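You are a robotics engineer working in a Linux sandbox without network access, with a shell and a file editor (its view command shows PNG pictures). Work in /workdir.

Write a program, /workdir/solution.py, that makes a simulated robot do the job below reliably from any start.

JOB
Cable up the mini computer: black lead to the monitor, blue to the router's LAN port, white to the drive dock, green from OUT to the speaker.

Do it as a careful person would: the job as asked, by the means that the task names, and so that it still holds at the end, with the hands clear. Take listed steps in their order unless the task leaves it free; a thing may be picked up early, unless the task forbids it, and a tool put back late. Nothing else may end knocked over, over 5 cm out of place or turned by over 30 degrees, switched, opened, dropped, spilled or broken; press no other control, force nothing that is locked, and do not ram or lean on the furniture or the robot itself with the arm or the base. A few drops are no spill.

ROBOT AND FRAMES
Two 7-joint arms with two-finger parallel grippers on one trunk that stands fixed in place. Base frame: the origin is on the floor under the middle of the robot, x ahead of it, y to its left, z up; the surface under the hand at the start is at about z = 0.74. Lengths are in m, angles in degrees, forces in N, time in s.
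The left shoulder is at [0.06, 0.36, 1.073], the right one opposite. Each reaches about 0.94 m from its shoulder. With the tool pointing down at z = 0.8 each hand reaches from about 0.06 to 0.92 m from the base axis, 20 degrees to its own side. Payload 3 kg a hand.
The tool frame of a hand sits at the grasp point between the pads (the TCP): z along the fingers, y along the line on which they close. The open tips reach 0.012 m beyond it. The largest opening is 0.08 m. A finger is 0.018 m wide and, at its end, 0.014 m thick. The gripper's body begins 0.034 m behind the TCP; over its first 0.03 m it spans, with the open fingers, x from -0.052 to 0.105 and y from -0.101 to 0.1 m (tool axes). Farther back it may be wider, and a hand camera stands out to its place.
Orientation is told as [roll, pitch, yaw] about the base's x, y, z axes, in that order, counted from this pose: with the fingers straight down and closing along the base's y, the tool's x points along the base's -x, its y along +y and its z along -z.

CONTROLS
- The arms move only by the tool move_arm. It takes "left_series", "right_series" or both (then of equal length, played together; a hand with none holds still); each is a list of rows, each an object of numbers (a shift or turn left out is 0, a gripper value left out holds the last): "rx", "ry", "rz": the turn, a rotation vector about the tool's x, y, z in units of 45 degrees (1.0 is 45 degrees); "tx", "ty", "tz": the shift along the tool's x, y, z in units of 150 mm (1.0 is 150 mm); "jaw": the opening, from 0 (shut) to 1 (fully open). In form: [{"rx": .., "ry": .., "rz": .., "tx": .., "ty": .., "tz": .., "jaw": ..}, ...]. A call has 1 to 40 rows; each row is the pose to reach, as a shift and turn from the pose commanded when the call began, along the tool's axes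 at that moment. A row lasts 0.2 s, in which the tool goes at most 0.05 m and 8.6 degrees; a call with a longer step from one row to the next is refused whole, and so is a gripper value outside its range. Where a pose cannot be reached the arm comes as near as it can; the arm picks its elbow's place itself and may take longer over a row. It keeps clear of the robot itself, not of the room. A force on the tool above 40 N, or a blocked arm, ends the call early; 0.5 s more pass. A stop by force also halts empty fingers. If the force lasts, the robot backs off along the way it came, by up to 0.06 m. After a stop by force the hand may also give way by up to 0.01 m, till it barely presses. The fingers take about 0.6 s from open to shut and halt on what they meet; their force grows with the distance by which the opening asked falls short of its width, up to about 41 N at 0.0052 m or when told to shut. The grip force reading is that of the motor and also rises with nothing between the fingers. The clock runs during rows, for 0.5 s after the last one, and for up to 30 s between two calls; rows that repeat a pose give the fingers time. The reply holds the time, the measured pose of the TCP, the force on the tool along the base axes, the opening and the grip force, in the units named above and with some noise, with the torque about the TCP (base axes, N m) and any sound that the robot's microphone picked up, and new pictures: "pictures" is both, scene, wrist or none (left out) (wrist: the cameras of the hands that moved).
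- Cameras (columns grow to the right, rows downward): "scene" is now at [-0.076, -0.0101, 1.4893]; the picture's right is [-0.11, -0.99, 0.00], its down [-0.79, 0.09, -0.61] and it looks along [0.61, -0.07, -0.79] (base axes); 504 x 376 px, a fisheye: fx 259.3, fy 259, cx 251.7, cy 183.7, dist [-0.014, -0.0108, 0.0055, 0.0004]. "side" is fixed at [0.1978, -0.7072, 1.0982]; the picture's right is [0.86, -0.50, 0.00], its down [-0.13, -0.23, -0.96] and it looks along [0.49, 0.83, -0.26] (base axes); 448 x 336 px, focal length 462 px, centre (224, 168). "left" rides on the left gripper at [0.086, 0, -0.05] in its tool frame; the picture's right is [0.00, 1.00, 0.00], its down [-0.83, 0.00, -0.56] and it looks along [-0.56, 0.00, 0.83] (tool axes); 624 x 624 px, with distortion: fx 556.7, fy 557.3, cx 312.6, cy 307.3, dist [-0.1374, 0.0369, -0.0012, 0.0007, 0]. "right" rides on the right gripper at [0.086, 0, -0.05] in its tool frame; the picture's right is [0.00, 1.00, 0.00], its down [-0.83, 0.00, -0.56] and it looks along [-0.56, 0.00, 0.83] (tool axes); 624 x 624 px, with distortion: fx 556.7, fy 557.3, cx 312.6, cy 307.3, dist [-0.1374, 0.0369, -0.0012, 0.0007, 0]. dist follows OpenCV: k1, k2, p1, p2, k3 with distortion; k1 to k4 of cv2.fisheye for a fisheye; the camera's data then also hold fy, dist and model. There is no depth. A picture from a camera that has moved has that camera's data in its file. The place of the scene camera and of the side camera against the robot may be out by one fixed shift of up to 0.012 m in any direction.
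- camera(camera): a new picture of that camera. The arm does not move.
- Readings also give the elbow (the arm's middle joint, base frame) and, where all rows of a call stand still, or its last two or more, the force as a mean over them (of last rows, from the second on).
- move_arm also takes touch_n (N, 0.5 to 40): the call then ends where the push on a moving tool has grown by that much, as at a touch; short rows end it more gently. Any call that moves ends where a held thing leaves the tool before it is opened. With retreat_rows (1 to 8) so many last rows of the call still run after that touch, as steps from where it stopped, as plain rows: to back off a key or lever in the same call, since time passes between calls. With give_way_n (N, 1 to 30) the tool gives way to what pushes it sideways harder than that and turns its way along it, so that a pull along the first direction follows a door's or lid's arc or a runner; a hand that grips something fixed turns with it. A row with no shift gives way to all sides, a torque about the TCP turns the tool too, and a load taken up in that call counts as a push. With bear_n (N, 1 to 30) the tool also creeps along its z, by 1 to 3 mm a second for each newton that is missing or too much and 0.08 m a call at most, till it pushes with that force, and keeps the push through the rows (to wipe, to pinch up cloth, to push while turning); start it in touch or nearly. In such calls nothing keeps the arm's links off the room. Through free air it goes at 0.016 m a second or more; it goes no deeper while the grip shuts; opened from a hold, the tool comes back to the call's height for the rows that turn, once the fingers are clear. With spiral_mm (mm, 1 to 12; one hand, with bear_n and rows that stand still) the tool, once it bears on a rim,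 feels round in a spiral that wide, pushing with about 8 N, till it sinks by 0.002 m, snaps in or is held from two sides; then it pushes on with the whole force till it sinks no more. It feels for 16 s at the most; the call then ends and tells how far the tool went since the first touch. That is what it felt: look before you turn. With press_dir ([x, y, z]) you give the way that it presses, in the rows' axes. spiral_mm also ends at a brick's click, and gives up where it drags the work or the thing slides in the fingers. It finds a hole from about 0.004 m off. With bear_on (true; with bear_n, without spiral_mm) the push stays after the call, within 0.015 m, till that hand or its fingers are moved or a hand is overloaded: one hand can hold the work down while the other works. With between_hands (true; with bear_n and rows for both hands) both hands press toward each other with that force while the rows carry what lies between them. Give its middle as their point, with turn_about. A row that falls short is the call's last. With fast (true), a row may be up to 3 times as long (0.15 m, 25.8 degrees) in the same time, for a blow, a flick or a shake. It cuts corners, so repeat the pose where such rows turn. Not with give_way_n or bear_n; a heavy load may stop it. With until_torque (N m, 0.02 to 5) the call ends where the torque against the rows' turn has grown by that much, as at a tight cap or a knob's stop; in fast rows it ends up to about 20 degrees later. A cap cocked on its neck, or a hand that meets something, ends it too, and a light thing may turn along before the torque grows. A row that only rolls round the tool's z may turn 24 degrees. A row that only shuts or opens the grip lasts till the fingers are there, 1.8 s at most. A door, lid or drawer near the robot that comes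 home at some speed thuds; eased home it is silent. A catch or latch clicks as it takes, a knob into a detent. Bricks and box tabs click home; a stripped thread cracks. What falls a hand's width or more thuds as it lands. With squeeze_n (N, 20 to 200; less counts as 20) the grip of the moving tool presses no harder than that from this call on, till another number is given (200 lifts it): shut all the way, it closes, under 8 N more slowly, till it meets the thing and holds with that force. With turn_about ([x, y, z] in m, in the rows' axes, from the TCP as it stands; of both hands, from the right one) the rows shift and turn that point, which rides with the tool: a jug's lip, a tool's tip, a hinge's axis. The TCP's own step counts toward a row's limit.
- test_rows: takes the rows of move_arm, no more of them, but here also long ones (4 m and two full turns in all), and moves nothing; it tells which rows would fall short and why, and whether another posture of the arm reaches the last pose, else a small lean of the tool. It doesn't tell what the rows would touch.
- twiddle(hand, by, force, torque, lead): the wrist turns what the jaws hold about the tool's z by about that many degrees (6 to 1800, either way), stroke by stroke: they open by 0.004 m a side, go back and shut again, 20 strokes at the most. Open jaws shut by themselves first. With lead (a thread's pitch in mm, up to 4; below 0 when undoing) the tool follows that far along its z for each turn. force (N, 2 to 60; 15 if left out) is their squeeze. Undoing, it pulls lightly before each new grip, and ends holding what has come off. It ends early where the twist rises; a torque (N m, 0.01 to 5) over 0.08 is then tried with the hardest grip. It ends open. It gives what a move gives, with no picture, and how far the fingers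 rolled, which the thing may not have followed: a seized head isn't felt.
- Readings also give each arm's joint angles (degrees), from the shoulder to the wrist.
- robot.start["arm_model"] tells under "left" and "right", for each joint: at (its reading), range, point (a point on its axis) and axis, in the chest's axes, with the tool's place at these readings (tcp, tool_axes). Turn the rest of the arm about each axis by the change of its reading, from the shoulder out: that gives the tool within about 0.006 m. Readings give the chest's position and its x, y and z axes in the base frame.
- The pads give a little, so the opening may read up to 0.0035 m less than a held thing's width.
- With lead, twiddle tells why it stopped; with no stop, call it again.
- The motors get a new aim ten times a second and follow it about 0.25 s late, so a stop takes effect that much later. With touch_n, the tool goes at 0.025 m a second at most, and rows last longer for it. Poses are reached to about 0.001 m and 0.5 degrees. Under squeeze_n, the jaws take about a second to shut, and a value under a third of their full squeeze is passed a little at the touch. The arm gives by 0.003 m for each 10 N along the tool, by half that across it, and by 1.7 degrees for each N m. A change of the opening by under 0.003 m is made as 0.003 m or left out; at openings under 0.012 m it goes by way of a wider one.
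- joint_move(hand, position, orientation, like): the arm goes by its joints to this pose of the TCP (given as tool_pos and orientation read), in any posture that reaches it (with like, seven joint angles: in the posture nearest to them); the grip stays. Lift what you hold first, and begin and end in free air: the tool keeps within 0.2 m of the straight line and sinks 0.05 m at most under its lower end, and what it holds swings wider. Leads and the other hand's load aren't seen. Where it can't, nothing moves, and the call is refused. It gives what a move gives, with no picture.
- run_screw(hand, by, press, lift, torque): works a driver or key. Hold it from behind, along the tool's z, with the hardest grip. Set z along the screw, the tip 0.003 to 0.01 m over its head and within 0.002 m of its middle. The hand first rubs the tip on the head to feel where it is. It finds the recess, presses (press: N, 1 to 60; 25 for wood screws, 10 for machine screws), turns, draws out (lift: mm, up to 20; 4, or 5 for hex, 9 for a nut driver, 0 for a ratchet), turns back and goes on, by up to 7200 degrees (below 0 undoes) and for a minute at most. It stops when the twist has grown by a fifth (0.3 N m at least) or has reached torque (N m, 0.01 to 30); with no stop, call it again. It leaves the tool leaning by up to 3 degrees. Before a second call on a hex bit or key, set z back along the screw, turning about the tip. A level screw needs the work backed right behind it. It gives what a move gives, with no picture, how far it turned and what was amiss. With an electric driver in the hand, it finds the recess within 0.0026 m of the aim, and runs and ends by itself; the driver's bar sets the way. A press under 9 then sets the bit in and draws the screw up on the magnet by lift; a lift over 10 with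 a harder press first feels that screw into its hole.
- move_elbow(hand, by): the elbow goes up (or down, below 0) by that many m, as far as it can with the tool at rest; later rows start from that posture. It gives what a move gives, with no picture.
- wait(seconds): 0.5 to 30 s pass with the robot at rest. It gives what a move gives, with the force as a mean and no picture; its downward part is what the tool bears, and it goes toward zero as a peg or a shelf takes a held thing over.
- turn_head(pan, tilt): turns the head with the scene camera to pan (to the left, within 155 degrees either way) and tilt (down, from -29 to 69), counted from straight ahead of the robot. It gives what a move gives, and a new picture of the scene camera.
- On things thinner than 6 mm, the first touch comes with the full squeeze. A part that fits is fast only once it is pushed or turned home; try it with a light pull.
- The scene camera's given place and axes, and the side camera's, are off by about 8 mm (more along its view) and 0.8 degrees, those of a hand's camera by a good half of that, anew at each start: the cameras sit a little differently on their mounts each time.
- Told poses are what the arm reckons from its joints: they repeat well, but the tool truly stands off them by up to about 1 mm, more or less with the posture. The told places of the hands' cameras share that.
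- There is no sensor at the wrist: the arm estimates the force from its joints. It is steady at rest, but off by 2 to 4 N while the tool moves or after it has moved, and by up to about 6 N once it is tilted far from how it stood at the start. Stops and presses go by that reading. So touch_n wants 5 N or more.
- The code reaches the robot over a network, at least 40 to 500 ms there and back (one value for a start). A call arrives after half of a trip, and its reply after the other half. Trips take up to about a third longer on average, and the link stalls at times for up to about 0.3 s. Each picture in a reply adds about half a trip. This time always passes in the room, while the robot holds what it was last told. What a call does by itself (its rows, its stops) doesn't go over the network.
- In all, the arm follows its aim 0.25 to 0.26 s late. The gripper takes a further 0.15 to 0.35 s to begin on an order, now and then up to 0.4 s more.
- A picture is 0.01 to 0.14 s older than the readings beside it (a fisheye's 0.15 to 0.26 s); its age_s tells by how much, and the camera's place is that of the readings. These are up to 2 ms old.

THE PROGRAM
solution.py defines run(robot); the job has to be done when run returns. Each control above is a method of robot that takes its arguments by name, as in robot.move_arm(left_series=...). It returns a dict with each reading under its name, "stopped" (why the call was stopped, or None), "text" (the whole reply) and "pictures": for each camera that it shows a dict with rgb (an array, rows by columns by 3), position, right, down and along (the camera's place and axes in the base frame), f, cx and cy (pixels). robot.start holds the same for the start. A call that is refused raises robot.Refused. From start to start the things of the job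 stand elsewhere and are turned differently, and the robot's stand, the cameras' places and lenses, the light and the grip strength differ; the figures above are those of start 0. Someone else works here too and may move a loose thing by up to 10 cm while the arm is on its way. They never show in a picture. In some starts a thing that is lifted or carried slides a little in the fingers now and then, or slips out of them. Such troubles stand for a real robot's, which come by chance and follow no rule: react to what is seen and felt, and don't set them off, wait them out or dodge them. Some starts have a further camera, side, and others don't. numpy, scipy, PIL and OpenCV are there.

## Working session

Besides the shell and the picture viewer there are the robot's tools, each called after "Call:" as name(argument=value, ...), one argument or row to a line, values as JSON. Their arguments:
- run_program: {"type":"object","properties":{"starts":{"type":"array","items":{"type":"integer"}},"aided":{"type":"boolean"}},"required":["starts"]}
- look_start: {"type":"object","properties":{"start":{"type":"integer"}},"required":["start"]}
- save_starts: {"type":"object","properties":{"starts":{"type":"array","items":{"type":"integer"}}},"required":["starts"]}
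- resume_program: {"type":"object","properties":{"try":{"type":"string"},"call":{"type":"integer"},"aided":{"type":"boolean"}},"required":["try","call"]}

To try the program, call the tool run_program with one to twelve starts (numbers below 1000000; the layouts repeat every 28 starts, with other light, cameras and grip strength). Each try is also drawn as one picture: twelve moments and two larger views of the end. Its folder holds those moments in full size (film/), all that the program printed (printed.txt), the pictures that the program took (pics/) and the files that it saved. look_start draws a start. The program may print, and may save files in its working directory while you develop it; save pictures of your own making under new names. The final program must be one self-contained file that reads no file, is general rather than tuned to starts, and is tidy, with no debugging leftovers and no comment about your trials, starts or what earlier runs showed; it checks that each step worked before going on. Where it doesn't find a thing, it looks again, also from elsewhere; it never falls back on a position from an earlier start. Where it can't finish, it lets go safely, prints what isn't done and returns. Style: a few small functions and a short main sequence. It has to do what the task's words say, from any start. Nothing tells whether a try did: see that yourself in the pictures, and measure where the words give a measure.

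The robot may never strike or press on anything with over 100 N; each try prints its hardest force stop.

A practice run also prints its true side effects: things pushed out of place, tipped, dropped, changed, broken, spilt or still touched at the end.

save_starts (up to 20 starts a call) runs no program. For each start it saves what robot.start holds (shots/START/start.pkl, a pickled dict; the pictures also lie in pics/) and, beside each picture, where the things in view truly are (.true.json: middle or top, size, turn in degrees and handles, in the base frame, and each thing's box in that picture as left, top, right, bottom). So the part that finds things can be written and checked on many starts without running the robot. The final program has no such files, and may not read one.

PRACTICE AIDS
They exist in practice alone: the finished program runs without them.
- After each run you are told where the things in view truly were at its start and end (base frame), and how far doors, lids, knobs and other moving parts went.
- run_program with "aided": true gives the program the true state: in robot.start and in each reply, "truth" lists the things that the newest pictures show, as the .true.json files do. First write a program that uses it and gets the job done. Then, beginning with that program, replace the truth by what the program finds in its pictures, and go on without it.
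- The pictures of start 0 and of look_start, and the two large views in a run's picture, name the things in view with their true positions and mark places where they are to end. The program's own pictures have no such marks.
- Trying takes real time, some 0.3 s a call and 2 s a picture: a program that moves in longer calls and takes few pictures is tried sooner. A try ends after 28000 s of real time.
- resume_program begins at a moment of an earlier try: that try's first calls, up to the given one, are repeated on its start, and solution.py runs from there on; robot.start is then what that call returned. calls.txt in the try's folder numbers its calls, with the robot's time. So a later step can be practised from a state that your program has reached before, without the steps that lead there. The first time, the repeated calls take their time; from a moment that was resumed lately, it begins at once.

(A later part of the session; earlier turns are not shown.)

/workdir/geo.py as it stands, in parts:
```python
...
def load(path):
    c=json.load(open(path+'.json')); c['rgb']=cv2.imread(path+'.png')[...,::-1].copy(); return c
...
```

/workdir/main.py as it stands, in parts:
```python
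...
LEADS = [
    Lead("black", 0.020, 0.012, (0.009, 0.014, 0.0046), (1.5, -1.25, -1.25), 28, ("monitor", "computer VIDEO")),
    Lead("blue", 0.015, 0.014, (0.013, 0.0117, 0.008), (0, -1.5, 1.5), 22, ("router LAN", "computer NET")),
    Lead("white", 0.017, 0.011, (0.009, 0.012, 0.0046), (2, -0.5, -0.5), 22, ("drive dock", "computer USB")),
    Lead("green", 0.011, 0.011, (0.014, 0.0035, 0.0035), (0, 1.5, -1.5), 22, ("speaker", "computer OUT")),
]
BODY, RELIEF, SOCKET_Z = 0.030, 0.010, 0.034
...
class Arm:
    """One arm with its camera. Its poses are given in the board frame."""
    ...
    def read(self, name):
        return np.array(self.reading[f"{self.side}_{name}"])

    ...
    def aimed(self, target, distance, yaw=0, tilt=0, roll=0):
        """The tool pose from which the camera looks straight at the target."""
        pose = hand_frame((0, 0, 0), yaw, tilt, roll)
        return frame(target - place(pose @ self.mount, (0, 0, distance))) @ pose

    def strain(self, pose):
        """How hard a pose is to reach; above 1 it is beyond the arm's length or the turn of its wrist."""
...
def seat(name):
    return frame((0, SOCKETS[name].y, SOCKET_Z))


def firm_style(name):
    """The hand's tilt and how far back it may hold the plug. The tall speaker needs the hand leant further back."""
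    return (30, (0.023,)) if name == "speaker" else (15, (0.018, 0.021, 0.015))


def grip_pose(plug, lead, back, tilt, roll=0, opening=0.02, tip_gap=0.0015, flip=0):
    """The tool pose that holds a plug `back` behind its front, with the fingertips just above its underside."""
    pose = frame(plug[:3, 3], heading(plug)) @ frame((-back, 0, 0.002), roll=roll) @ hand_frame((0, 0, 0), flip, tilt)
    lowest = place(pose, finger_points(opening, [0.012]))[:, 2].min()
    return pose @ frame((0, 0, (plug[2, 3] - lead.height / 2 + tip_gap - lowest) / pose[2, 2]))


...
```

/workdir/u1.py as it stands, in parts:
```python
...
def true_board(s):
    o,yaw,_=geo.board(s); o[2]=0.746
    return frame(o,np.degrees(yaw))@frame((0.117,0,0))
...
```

```bash
cd /workdir && cut -c1-200 runs/011_start0/log.txt | head -150; cat u1.py
```

```text
  = find_board ('(760.0 16.0 746.0 | 0.0 0.0 -1.5)', 0.72)
> calibrate right
   #1 t=2 l 8 (-288.8 316.6 353.7 | 0.0 0.0 1.4) F [-0.1 -0.1 -0.6] gap 79.9    j [  5  -2 139   3]
   #2 t=5 r 8 (-227.8 -240.2 391.4 | 0.1 10.1 -0.0) F [ 0.6 -0.4  0.2] gap 79.9    j [  9   7 115  16]
  = find_board ('(736.0 -4.0 746.0 | 0.0 0.0 -2.0)', 0.5)
   #4 t=8 r 10 (-158.0 -70.8 155.1 | -0.1 -33.1 -0.1) F [ 0.6 -1.   1.7] gap 79.9    j [ 24   3 128  98]
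   #6 t=9 r 5 (-50.0 -20.0 116.3 | 0.2 -27.7 -0.1) F [ 0.1 -1.9 -0.4] gap 79.9    j [ 19  10 103  74]
   #8 t=11 r 7 (-85.7 -129.3 171.1 | -0.4 -20.2 35.2) F [ 0.6 -0.7  0.2] gap 79.9    j [-21  40 123   9]
   #10 t=14 r 8 (-104.6 -10.8 181.2 | -20.0 -14.7 0.2) F [-0.2 -0.3  0.8] gap 79.9    j [18 22 96 65]
   #12 t=16 r 7 (-85.8 -10.1 170.3 | 0.2 -20.0 -35.1) F [-0.3  0.2  0.9] gap 79.9    j [17 20 99 96]
   #14 t=18 r 7 (-82.3 -89.9 239.7 | -0.1 -0.2 -0.1) F [ 0.8 -0.6 -0.7] gap 79.9    j [ -6  34 101  37]
  = adjust_camera ('(-3.7 1.7 4.0 | -0.7 -0.4 0.2)', '(8.8 -3.5 0.2 | 0.0 0.0 0.1)', '(744.7 -7.8 746.2 | 0.0 0.0 -1.9)', 36)
> calibrate left
   #16 t=22 r 15 (-250.3 -420.6 354.5 | -0.1 0.0 1.8) F [1.2 0.9 1. ] gap 79.9    j [-28  18 138 -15]
   #17 t=24 l 7 (-227.6 238.7 391.9 | 0.2 10.0 0.2) F [ 0.3 -0.1 -0.5] gap 79.9    j [  9   4 116  11]
  = find_board ('(744.0 -4.0 746.0 | 0.0 0.0 -1.5)', 0.51)
   #19 t=27 l 10 (-158.5 68.6 155.9 | -0.5 -33.0 0.2) F [-0.5 -1.   0. ] gap 79.9    j [ 27  -2 127  93]
   #21 t=29 l 5 (-50.9 19.6 117.0 | 0.2 -27.9 -0.1) F [-0.9  0.3 -0.5] gap 79.9    j [ 20   8 102  68]
   #23 t=31 l 7 (-85.2 9.2 170.6 | 0.0 -20.2 35.0) F [ 0.4  0.2 -1.7] gap 79.9    j [26  8 98 89]
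   #25 t=32 l 6 (-104.7 9.8 181.5 | 20.2 -14.9 0.3) F [ 0.5  0.2 -0.4] gap 79.9    j [27 12 95 60]
   #27 t=35 l 8 (-85.0 129.3 170.2 | -0.4 -20.1 -35.3) F [ 1.3 -1.1 -0.4] gap 79.9    j [-12  32 120  -6]
   #29 t=37 l 7 (-82.5 88.6 240.0 | 0.0 -0.2 0.2) F [ 0.8  0.3 -1.4] gap 79.9    j [ 3 25 98 31]
  = adjust_camera ('(1.7 1.7 0.9 | -0.0 -0.3 -0.2)', '(1.1 -3.4 0.5 | 0.0 0.0 -0.4)', '(745.1 -7.4 746.5 | 0.0 0.0 -1.9)', 40)
> connect black monitor
   #31 t=40 l 7 (-206.2 79.3 256.3 | 0.3 4.9 0.1) F [-0.8  1.3 -1.2] gap 29.9    j [  2  29 118  30]
  survey #32 [('black', -100.6, 84.9, -88), ('black', -58.5, 85.1, -88), ('blue', -176.6, 86.5, -89), ('blue', -134.5, 86.6, -89), ('white', -176.4, -85.2, 90), ('white', -134.4, -85.1, 90), ('green',
  = choose_grasp left firm cost 26.5 (-101.4 90.4 17.2 | 4.1 -15.0 -89.0) open 25.3 strain 0.77
  = choose_grasp left loose cost 20.1 (-60.7 85.0 18.3 | 12.0 0.0 -88.0) open 26.0 strain 0.82
   #33 t=46 l 16 (-102.4 99.7 135.9 | -0.3 9.7 -88.1) F [-0.   0.2 -1.5] gap 29.9    j [ -2  32 100 -44]
  survey #34 [('black', -100.7, 85.6, -90), ('black', -58.7, 85.4, -89), ('blue', -176.2, 85.8, -91), ('blue', -134.6, 86.4, -91), ('white', -134.5, -87.2, 90), ('green', -100.4, -85.9, 90)]
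  = choose_grasp left firm cost 16.4 (-101.6 91.1 17.4 | 5.2 -14.9 -91.0) open 23.4 strain 0.77
> take left black
   #35 t=50 l 6 (-101.3 91.8 48.1 | 5.2 -14.7 -91.4) F [-0.9 -0.2 -0.4] gap 23.8    j [-14  37 110 -53]
  fit last #36 change (2.7 -0.1 -1.3 | -0.1 -1.0 -0.4) score 0.88
!! take #36 the black plug has moved
> recover left
   #37 t=51 l 5 (-121.6 91.3 97.8 | 5.3 -14.6 -91.3) F [ 0.6 -0.9 -1.2] gap 23.8    j [-19  42 116 -54]
> recover right
   #38 t=55 l 17 (-205.4 79.7 257.1 | -0.4 5.1 0.0) F [ 0.1  0.1 -0.2] gap 29.9    j [ -5  36 118  30]
  survey #39 [('black', -100.4, 85.0, -88), ('black', -58.3, 85.1, -88), ('blue', -176.4, 86.5, -89), ('blue', -134.2, 86.7, -89), ('white', -176.1, -85.1, 89), ('white', -134.2, -85.0, 90), ('green',
  = choose_grasp left firm cost 29.5 (-101.4 93.4 17.2 | 4.1 -15.0 -89.1) open 25.3 strain 0.77
  = choose_grasp left loose cost 21.9 (-60.3 79.0 18.7 | 12.0 0.0 -88.0) open 29.0 strain 0.82
   #40 t=61 l 16 (-102.3 100.8 137.3 | -0.2 10.0 -88.0) F [-0.2 -0.9 -2. ] gap 29.9    j [ -5  36 100 -42]
  survey #41 [('black', -100.4, 85.3, -90), ('black', -58.5, 85.5, -89), ('blue', -176.1, 85.7, -91), ('blue', -134.5, 86.3, -91), ('white', -134.5, -87.4, 90), ('green', -100.2, -86.0, 90)]
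  = choose_grasp left firm cost 16.2 (-101.3 90.9 17.4 | 5.2 -14.9 -91.0) open 23.4 strain 0.77
> take left black
   #42 t=64 l 6 (-100.7 91.5 46.5 | 5.6 -14.7 -91.3) F [ 0.1 -0.4 -0.6] gap 23.8    j [-16  39 110 -50]
  fit last #43 change (2.7 -0.3 -1.5 | 0.1 -0.8 -0.4) score 0.89
!! take #43 the black plug has moved
> recover left
   #44 t=66 l 5 (-120.9 91.5 96.6 | 5.6 -14.6 -91.4) F [-0.5 -0.2  0. ] gap 23.8    j [-21  45 116 -50]
> recover right
   #45 t=70 l 17 (-204.9 78.3 257.7 | -0.2 5.1 0.3) F [ 1.2  0.2 -0.3] gap 29.9    j [ -9  40 117  32]
  survey #46 [('black', -100.6, 84.9, -88), ('black', -58.6, 84.9, -88), ('blue', -176.5, 86.4, -89), ('blue', -134.4, 86.5, -89), ('white', -176.4, -85.3, 90), ('white', -134.4, -85.2, 90), ('green',
  = choose_grasp left firm cost 26.6 (-101.4 90.3 17.2 | 4.1 -15.0 -89.1) open 25.3 strain 0.77
  = choose_grasp left loose cost 20.1 (-60.8 84.8 18.3 | 12.0 0.0 -88.3) open 26.0 strain 0.82
   #47 t=76 l 16 (-103.1 100.8 136.3 | -0.1 9.9 -88.0) F [-0.5 -0.3 -0.6] gap 29.9    j [ -8  40 100 -40]
  survey #48 [('black', -100.6, 85.4, -90), ('black', -58.6, 85.4, -89), ('blue', -176.2, 85.9, -91), ('blue', -134.4, 86.4, -91), ('white', -134.4, -87.0, 90), ('green', -100.3, -85.7, 90)]
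  = choose_grasp left firm cost 16.4 (-101.4 91.0 17.4 | 5.2 -14.9 -91.2) open 23.4 strain 0.77
> take left black
   #49 t=79 l 6 (-101.8 91.4 47.4 | 5.3 -14.9 -91.4) F [ 2.3  0.6 -0.8] gap 23.8    j [-19  42 109 -48]
  fit last #50 change (2.6 -0.4 -1.1 | -0.1 -1.0 -0.2) score 0.91
   #51 t=80 l 3 (-101.3 90.7 30.9 | 5.3 -14.9 -91.4) F [ 1.2  0.1 -1.2] gap 23.8    j [-18  40 108 -47]
   #52 t=82 l 5 (-101.1 91.5 17.3 | 5.3 -14.9 -91.4) F [ 0.4 -0.1 -0.3] gap 23.8 7   j [-17  39 107 -47]
   #53 t=84 l 3 (-101.1 91.4 17.3 | 4.8 -14.9 -91.2) F [ 0.4 -0.2 -0.7] gap 19.1    j [-17  40 107 -48]
   #54 t=85 l 4 (-115.7 91.2 46.4 | 4.8 -14.9 -91.2) F [ 0.5 -0.7 -1.2] gap 19.1    j [-19  42 112 -47]
> insert left monitor
   #55 t=89 l 15 (-117.0 70.2 49.8 | 4.7 14.5 -1.5) F [ 0.8 -0.1 -1.3] gap 19.1    j [ 8 23 90 33]
  fit hand #56 change (2.3 0.4 -0.2 | 1.8 -1.5 0.6) score 0.60
   #57 t=93 l 17 (-109.5 311.0 60.2 | 3.2 -14.1 -1.0) F [ 0.3  0.2 -1.2] gap 19.1    j [ -8  10 125  32]
   #58 t=94 l 4 (-84.5 342.7 77.7 | -0.2 -28.0 -0.1) F [-0.3 -0.4 -1.6] gap 19.1    j [ -1  -4 126  39]
   #60 t=96 l 4 (-85.2 281.1 77.0 | 0.2 -28.0 -0.4) F [ 0.9 -0.5 -0.5] gap 19.1    j [ 13 -12 126  44]
  = see_socket ('monitor', '(0.2 -0.0 0.1 | 0.0 0.0 0.0)')
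   #62 t=97 l 4 (-46.9 311.8 45.2 | 3.4 -13.8 -1.3) F [ 0.7 -0.5 -1.6] gap 19.1    j [-10  13 111  29]
   #63 t=98 l 2 (-38.8 311.0 45.9 | 3.4 -14.2 -1.3) F [ 0.1  0.2 -1. ] gap 19.1    j [-10  13 110  28]
   #64 t=99 l 2 (-33.7 311.6 46.0 | 3.5 -13.7 -1.8) F [ 0.2  0.6 -0.4] gap 19.1    j [-10  14 108  27]
   #65 t=101 l 10 (-30.5 311.2 46.1 | 3.5 -13.7 -1.8) F [ 0.4  0.9 -0.3] gap 19.1 8 TOUCH  j [-10  14 107  27]
   #66 t=102 l 2 (-37.6 311.7 46.9 | 2.9 -14.2 -1.2) F [ 0.2 -0.6 -0.5] gap 19.1    j [-10  14 109  28]
   #67 t=102 l 2 (-34.2 311.6 47.0 | 3.5 -13.8 -1.6) F [-0.8 -0.7 -1.2] gap 19.1    j [-10  14 108  27]
   #68 t=104 l 11 (-29.7 311.3 46.3 | 3.5 -13.8 -1.7) F [-1.5 -1.1 -0.8] gap 19.1 8 TOUCH  j [-10  14 107  27]
   #69 t=105 l 2 (-37.1 310.9 45.3 | 3.4 -14.3 -1.6) F [ 0.9 -0.3  0. ] gap 19.1    j [ -9  13 109  28]
   #70 t=106 l 2 (-34.9 311.9 44.2 | 2.9 -13.8 -1.5) F [ 0.3 -0.1 -0.5] gap 19.1    j [-10  14 108  27]
   #71 t=108 l 11 (-30.2 311.6 43.8 | 3.4 -13.8 -1.1) F [-0.4 -0.4 -0.8] gap 19.1 8 TOUCH  j [ -9  13 107  28]
   #72 t=109 l 2 (-36.9 312.1 45.7 | 3.4 -14.0 -1.6) F [ 1.4  0.1 -0.7] gap 19.1    j [-10  13 109  27]
   #73 t=110 l 2 (-34.6 313.3 45.8 | 3.4 -13.9 -1.6) F [ 1.3 -0.2 -0.3] gap 19.1    j [-10  13 109  27]
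   #74 t=112 l 11 (-28.3 312.4 46.3 | 3.4 -13.9 -1.7) F [-1.8 -2.1 -0.8] gap 19.1 8 TOUCH  j [-10  14 107  26]
   #75 t=116 l 24 (-21.2 311.9 46.1 | 3.3 -13.5 -1.5) F [-1.6 -1.9 -1. ] gap 19.1 22 TOUCH ['heard: snap'] j [-10  14 105  26]
   #76 t=117 l 3 (-22.0 312.7 46.1 | 3.1 -14.1 -1.5) F [ 7.  -2.2 -3.9] gap 19.1 15   j [-10  14 106  26]
   #77 t=118 l 2 (-21.9 312.8 46.2 | 3.1 -14.0 -1.6) F [ 0.6 -2.8 -2.5] gap 19.1    j [-10  14 106  26]
  = push_home (np.True_, '(0.5 1.3 0.5 | -0.2 -0.0 -0.1)')
   #78 t=120 l 3 (-21.9 313.9 46.9 | 3.1 -14.0 -1.6) F [ 0.8 -0.5 -0.2] gap 24.1    j [-10  14 106  26]
   #79 t=121 l 5 (-41.8 313.3 96.7 | 3.1 -14.0 -1.6) F [ 0.2 -0.3 -1. ] gap 24.1    j [-12  17 112  24]
   #80 t=123 l 6 (-82.8 310.7 176.8 | 0.2 -5.1 0.0) F [ 1.3  0.6 -0.8] gap 24.1    j [-20  26 116  14]
  fit seat #81 change (8.7 2.4 -1.6 | 0.1 5.7 1.2) score 0.44
  = is_seated True
> connect black computer VIDEO
   #82 t=126 l 11 (-206.2 78.4 257.0 | 0.1 5.0 0.1) F [-0.3  0.8 -1.5] gap 30.2    j [ -6  37 118  31]
  survey #83 [('black', -66.4, 86.4, -46), ('blue', -176.4, 86.4, -89), ('blue', -134.4, 86.6, -89), ('white', -176.4, -85.1, 89), ('white', -134.5, -85.0, 90), ('green', -100.7, -85.4, 90), ('green',
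  = choose_grasp left firm cost 3.7 (-72.8 92.0 17.3 | 4.1 -15.0 -46.7) open 28.3 strain 0.79
   #84 t=131 l 10 (-78.6 96.4 136.4 | -0.2 10.0 -45.9) F [ 0.  -0.4 -1.1] gap 30.2    j [-2 34 89 -7]
  survey #85 [('black', -66.3, 86.2, -47), ('blue', -176.2, 86.3, -91), ('blue', -134.3, 86.8, -90), ('green', -100.4, -85.5, 90), ('green', -58.7, -84.8, -89)]
  = choose_grasp left firm cost 3.9 (-71.0 89.8 18.0 | 6.2 -14.9 -49.0) open 28.5 strain 0.79
> take left black
   #86 t=134 l 6 (-71.4 89.6 48.6 | 6.1 -15.0 -49.1) F [ 1.  -0.1 -0.4] gap 30.2    j [ -4  27 106   3]
  fit last #87 change (2.2 -0.3 -1.4 | -0.0 -0.4 -0.0) score 0.91
   #88 t=135 l 3 (-70.2 89.3 32.0 | 6.4 -14.7 -49.1) F [ 0.9 -1.1 -0.1] gap 30.2    j [ -2  25 105   4]
   #89 t=137 l 5 (-70.8 90.1 17.5 | 6.0 -15.0 -49.0) F [ 0.2 -1.3  0.3] gap 30.2 7   j [ -2  24 104   4]
   #90 t=138 l 3 (-70.9 90.0 17.7 | 6.0 -15.0 -49.0) F [ 0.6 -1.2  0.1] gap 19.1    j [ -2  24 104   4]
   #91 t=140 l 6 (-119.6 90.0 46.5 | 6.0 -15.0 -49.0) F [ 0.7  0.6 -0.9] gap 19.1    j [ -2  24 116   9]
> insert left computer VIDEO
   #92 t=142 l 9 (-117.9 74.0 51.3 | 5.3 14.6 -1.8) F [-0.   0.8 -0.7] gap 19.1    j [ 6 25 90 34]
  fit hand #93 change (2.4 0.1 -0.2 | 1.2 -0.6 -0.1) score 0.93
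   #94 t=144 l 7 (-107.9 65.2 60.0 | 5.1 -14.9 -1.2) F [-0.2  0.6 -0.5] gap 19.1    j [ 16  12 109  58]
   #95 t=146 l 3 (-84.3 95.6 77.4 | 0.2 -28.0 -0.1) F [ 1.  -0.8 -1. ] gap 19.1    j [ 23  -3 113  75]
   #97 t=147 l 4 (-85.2 36.9 77.4 | -0.3 -28.3 0.2) F [ 0.2 -0.6 -1.6] gap 19.1    j [ 25   1 108  77]
  = see_socket ('computer VIDEO', '(-0.7 0.0 0.0 | 0.0 0.0 0.0)')
   #99 t=149 l 4 (-47.7 65.3 46.4 | 5.1 -14.8 -1.2) F [-0.3 -1.1 -1.4] gap 19.1    j [13 14 95 52]
   #100 t=150 l 2 (-40.3 64.2 46.3 | 5.1 -14.8 -1.2) F [-0.6 -0.3 -1.8] gap 19.1    j [13 14 93 51]
   #101 t=150 l 2 (-35.6 65.4 45.2 | 5.1 -14.8 -1.2) F [-0.3  0.1 -1.7] gap 19.1    j [13 14 92 51]
   #102 t=153 l 11 (-28.3 65.5 45.9 | 4.6 -14.7 -1.6) F [-1.5  0.2 -1. ] gap 19.1 8 TOUCH  j [13 15 91 49]
   #103 t=156 l 24 (-20.7 65.0 45.6 | 5.0 -14.5 -1.4) F [-0.7  0.1 -1.2] gap 19.1 22 TOUCH ['heard: snap'] j [13 14 88 48]
   #104 t=158 l 3 (-22.0 65.2 45.6 | 4.7 -14.9 -1.4) F [ 7.1 -1.2 -2.2] gap 19.1 15   j [13 14 89 49]
   #105 t=159 l 2 (-22.0 65.2 45.7 | 4.8 -14.7 -1.4) F [ 0.5  0.4 -0.6] gap 19.1    j [13 14 89 48]
  = push_home (np.True_, '(1.8 0.0 -0.4 | -0.2 0.1 -0.2)')
   #106 t=160 l 3 (-22.0 65.2 45.7 | 4.8 -14.7 -1.4) F [ 0.5  0.2 -0.6] gap 23.0    j [13 14 89 48]
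   #107 t=162 l 5 (-42.1 65.7 96.1 | 4.8 -14.8 -1.4) F [ 0.4 -0.3  0.5] gap 23.0    j [12 16 96 48]
   #108 t=163 l 6 (-84.0 64.0 176.8 | -0.3 -5.1 -0.2) F [ 0.1  0.3 -0.7] gap 23.0    j [  4  26 101  38]
  fit seat #109 change (0.2 -0.1 -1.0 | 0.1 1.8 -0.2) score 0.78
  = is_seated True
> connect blue router LAN
   #110 t=166 l 8 (-204.6 78.8 257.4 | 0.3 4.9 0.3) F [ 0.5  0.9 -0.3] gap 30.2    j [ -2  33 117  31]
  survey #111 [('blue', -176.5, 86.1, -89), ('blue', -134.4, 86.2, -89), ('white', -176.5, -85.8, 90), ('white', -134.5, -85.7, 90), ('green', -100.6, -85.9, 90), ('green', -58.7, -86.0, 90)]
  = choose_grasp left firm cost 11.8 (-176.6 90.8 15.4 | -0.0 -15.0 -88.9) open 20.0 strain 0.69
  = choose_grasp left firm cost 1.5 (-134.5 90.9 15.4 | 0.0 -15.0 -88.6) open 23.0 strain 0.75
   #112 t=172 l 16 (-136.5 101.1 135.6 | -0.2 9.9 -88.7) F [-0.4  0.5 -0.9] gap 30.2    j [ -5  35 108 -42]
  survey #113 [('blue', -176.2, 85.8, -91), ('blue', -134.3, 86.2, -90), ('white', -134.7, -87.6, 89), ('green', -100.3, -87.3, 90)]
  = choose_grasp left firm cost 1.5 (-134.3 91.0 15.4 | 0.0 -15.0 -90.5) open 23.0 strain 0.75
> take left blue
   #114 t=176 l 6 (-134.4 91.4 45.6 | -0.1 -14.9 -90.5) F [-0.7 -0.   0. ] gap 23.0    j [-17  40 114 -54]
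  fit last #115 change (2.2 -0.1 -0.8 | -0.1 -0.7 0.2) score 0.99
   #116 t=177 l 3 (-134.8 91.0 29.5 | -0.1 -14.9 -90.5) F [-0.6  1.1 -0.1] gap 23.0    j [-16  38 113 -54]
   #117 t=178 l 5 (-133.4 90.9 15.7 | 0.3 -14.9 -90.6) F [0.2 0.  0.6] gap 23.0 7   j [-14  37 112 -54]
   #118 t=180 l 3 (-133.4 90.9 15.8 | 0.3 -14.9 -90.6) F [0.4 0.  0.8] gap 14.0    j [-14  37 112 -54]
   #119 t=181 l 4 (-133.7 90.9 44.4 | 0.3 -14.9 -90.6) F [ 1.5  0.4 -1.4] gap 14.0    j [-17  40 114 -54]
> insert left router LAN
   #120 t=185 l 15 (-117.9 70.8 47.2 | -0.1 14.8 -0.5) F [-0.4 -0.2 -0.6] gap 14.0    j [11 18 92 28]
  fit hand #121 change (0.4 0.3 -0.4 | -0.2 0.1 0.3) score 0.87
   #122 t=188 l 10 (-105.6 140.2 56.5 | 0.0 -15.2 0.2) F [-0.5 -0.4 -0.8] gap 14.0    j [ 15   4 118  42]
   #123 t=189 l 3 (-84.7 169.7 77.3 | 0.1 -28.0 -0.2) F [-0.8 -0.6 -0.2] gap 14.0    j [ 29 -16 122  54]
   #125 t=190 l 4 (-85.1 110.3 77.2 | 0.1 -27.9 -0.2) F [-0.1  0.4 -0.6] gap 14.0    j [ 35 -16 118  57]
import sys,pickle,time
exec(open('src/a_geo.py').read())
import geo
np.set_printoptions(precision=1,suppress=True,linewidth=160)
def true_board(s):
    o,yaw,_=geo.board(s); o[2]=0.746
    return frame(o,np.degrees(yaw))@frame((0.117,0,0))
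if __name__=='__main__':
  for s in range(28):
    st=pickle.load(open(f'shots/{s}/start.pkl','rb'))
    P=st['pictures']; t=time.time()
    out=[]
    for cs in (('scene','left','right'),('scene',)):
        B,sc=find_board([View(P[c],camera_pose(P[c])) for c in cs])
        E=inv(true_board(s))@B
        out+=[E[:2,3]*1000,round(heading(E),1),round(float(sc),2)]
    print(s,*out,round(time.time()-t,1),st['left_tool_pos'],st['right_tool_pos'],true_board(s)[:2,3].round(3).tolist(),round(heading(true_board(s)),1))
```

```bash
cd /workdir && cat > u6.py <<'E'
import pickle
exec(open('main.py').read())
from u1 import true_board
class R: pass
for s in (3,13,18,22,7,9,0):
    r=R(); r.start=pickle.load(open(f'shots/{s}/start.pkl','rb'))
    B=true_board(s)
    for side in ('right','left'):
        arm=Arm(r,side,B)
        out=[arm.strain(arm.aimed((0,y*arm.sign,SOCKET_Z+0.008),d,yaw,tilt,roll*arm.sign)) for y,d,yaw,tilt,roll in ((0.07, 0.28, 0, 33, 0), (0.02, 0.17, 0, 28, 0), (0.07, 0.25, 35, 20, 0),(0.07, 0.27, 0, 15, 20),(0.07, 0.27, 0, 15, -20), (0.07, 0.25, -35, 20, 0), (0.09, 0.3, 0, 0, 0))]
        ins=[]
        for lead in LEADS:
            for n in lead.sockets:
                t,b=firm_style(n)
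                ins.append(arm.strain(grip_pose(seat(n),lead,b[0],t)))
        print(s,side,np.round(out,2).tolist(),'| insert',np.round(ins,2).tolist())
E
python3 u6.py
```

```text
3 right [0.85, 1.03, 0.9, 1.09, 0.86, 1.07, 1.04] | insert [1.44, 1.19, 1.26, 1.15, 0.99, 1.12, 0.86, 1.09]
3 left [0.6, 0.78, 0.79, 0.79, 0.73, 0.75, 0.85] | insert [0.88, 0.87, 0.86, 0.88, 0.97, 0.89, 1.02, 0.9]
13 right [0.82, 0.99, 0.84, 1.06, 0.8, 1.04, 0.99] | insert [1.43, 1.15, 1.23, 1.12, 0.93, 1.08, 0.78, 1.05]
13 left [0.57, 0.75, 0.75, 0.74, 0.72, 0.73, 0.83] | insert [0.88, 0.84, 0.84, 0.85, 0.92, 0.85, 0.95, 0.86]
18 right [0.81, 0.99, 0.87, 1.05, 0.84, 1.04, 1.01] | insert [1.41, 1.15, 1.23, 1.12, 0.97, 1.09, 0.84, 1.06]
18 left [0.63, 0.81, 0.83, 0.83, 0.75, 0.77, 0.88] | insert [0.89, 0.9, 0.89, 0.91, 1.01, 0.92, 1.05, 0.94]
22 right [0.76, 0.94, 0.83, 0.99, 0.8, 0.98, 0.97] | insert [1.33, 1.1, 1.16, 1.07, 0.94, 1.04, 0.83, 1.02]
22 left [0.6, 0.79, 0.81, 0.82, 0.7, 0.72, 0.84] | insert [0.82, 0.87, 0.84, 0.88, 1.01, 0.9, 1.08, 0.92]
7 right [0.74, 0.92, 0.82, 0.97, 0.79, 0.96, 0.95] | insert [1.31, 1.08, 1.14, 1.05, 0.92, 1.02, 0.82, 1.0]
7 left [0.63, 0.81, 0.84, 0.84, 0.71, 0.74, 0.86] | insert [0.83, 0.89, 0.86, 0.9, 1.04, 0.92, 1.1, 0.94]
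9 right [0.75, 0.93, 0.82, 0.98, 0.79, 0.97, 0.96] | insert [1.33, 1.09, 1.16, 1.06, 0.92, 1.03, 0.81, 1.0]
9 left [0.62, 0.81, 0.83, 0.84, 0.73, 0.75, 0.87] | insert [0.85, 0.89, 0.87, 0.9, 1.03, 0.92, 1.09, 0.94]
0 right [0.61, 0.79, 0.69, 0.84, 0.66, 0.83, 0.83] | insert [1.19, 0.95, 1.02, 0.92, 0.8, 0.9, 0.7, 0.87]
0 left [0.61, 0.8, 0.83, 0.84, 0.68, 0.71, 0.84] | insert [0.78, 0.87, 0.83, 0.89, 1.04, 0.91, 1.12, 0.93]
```

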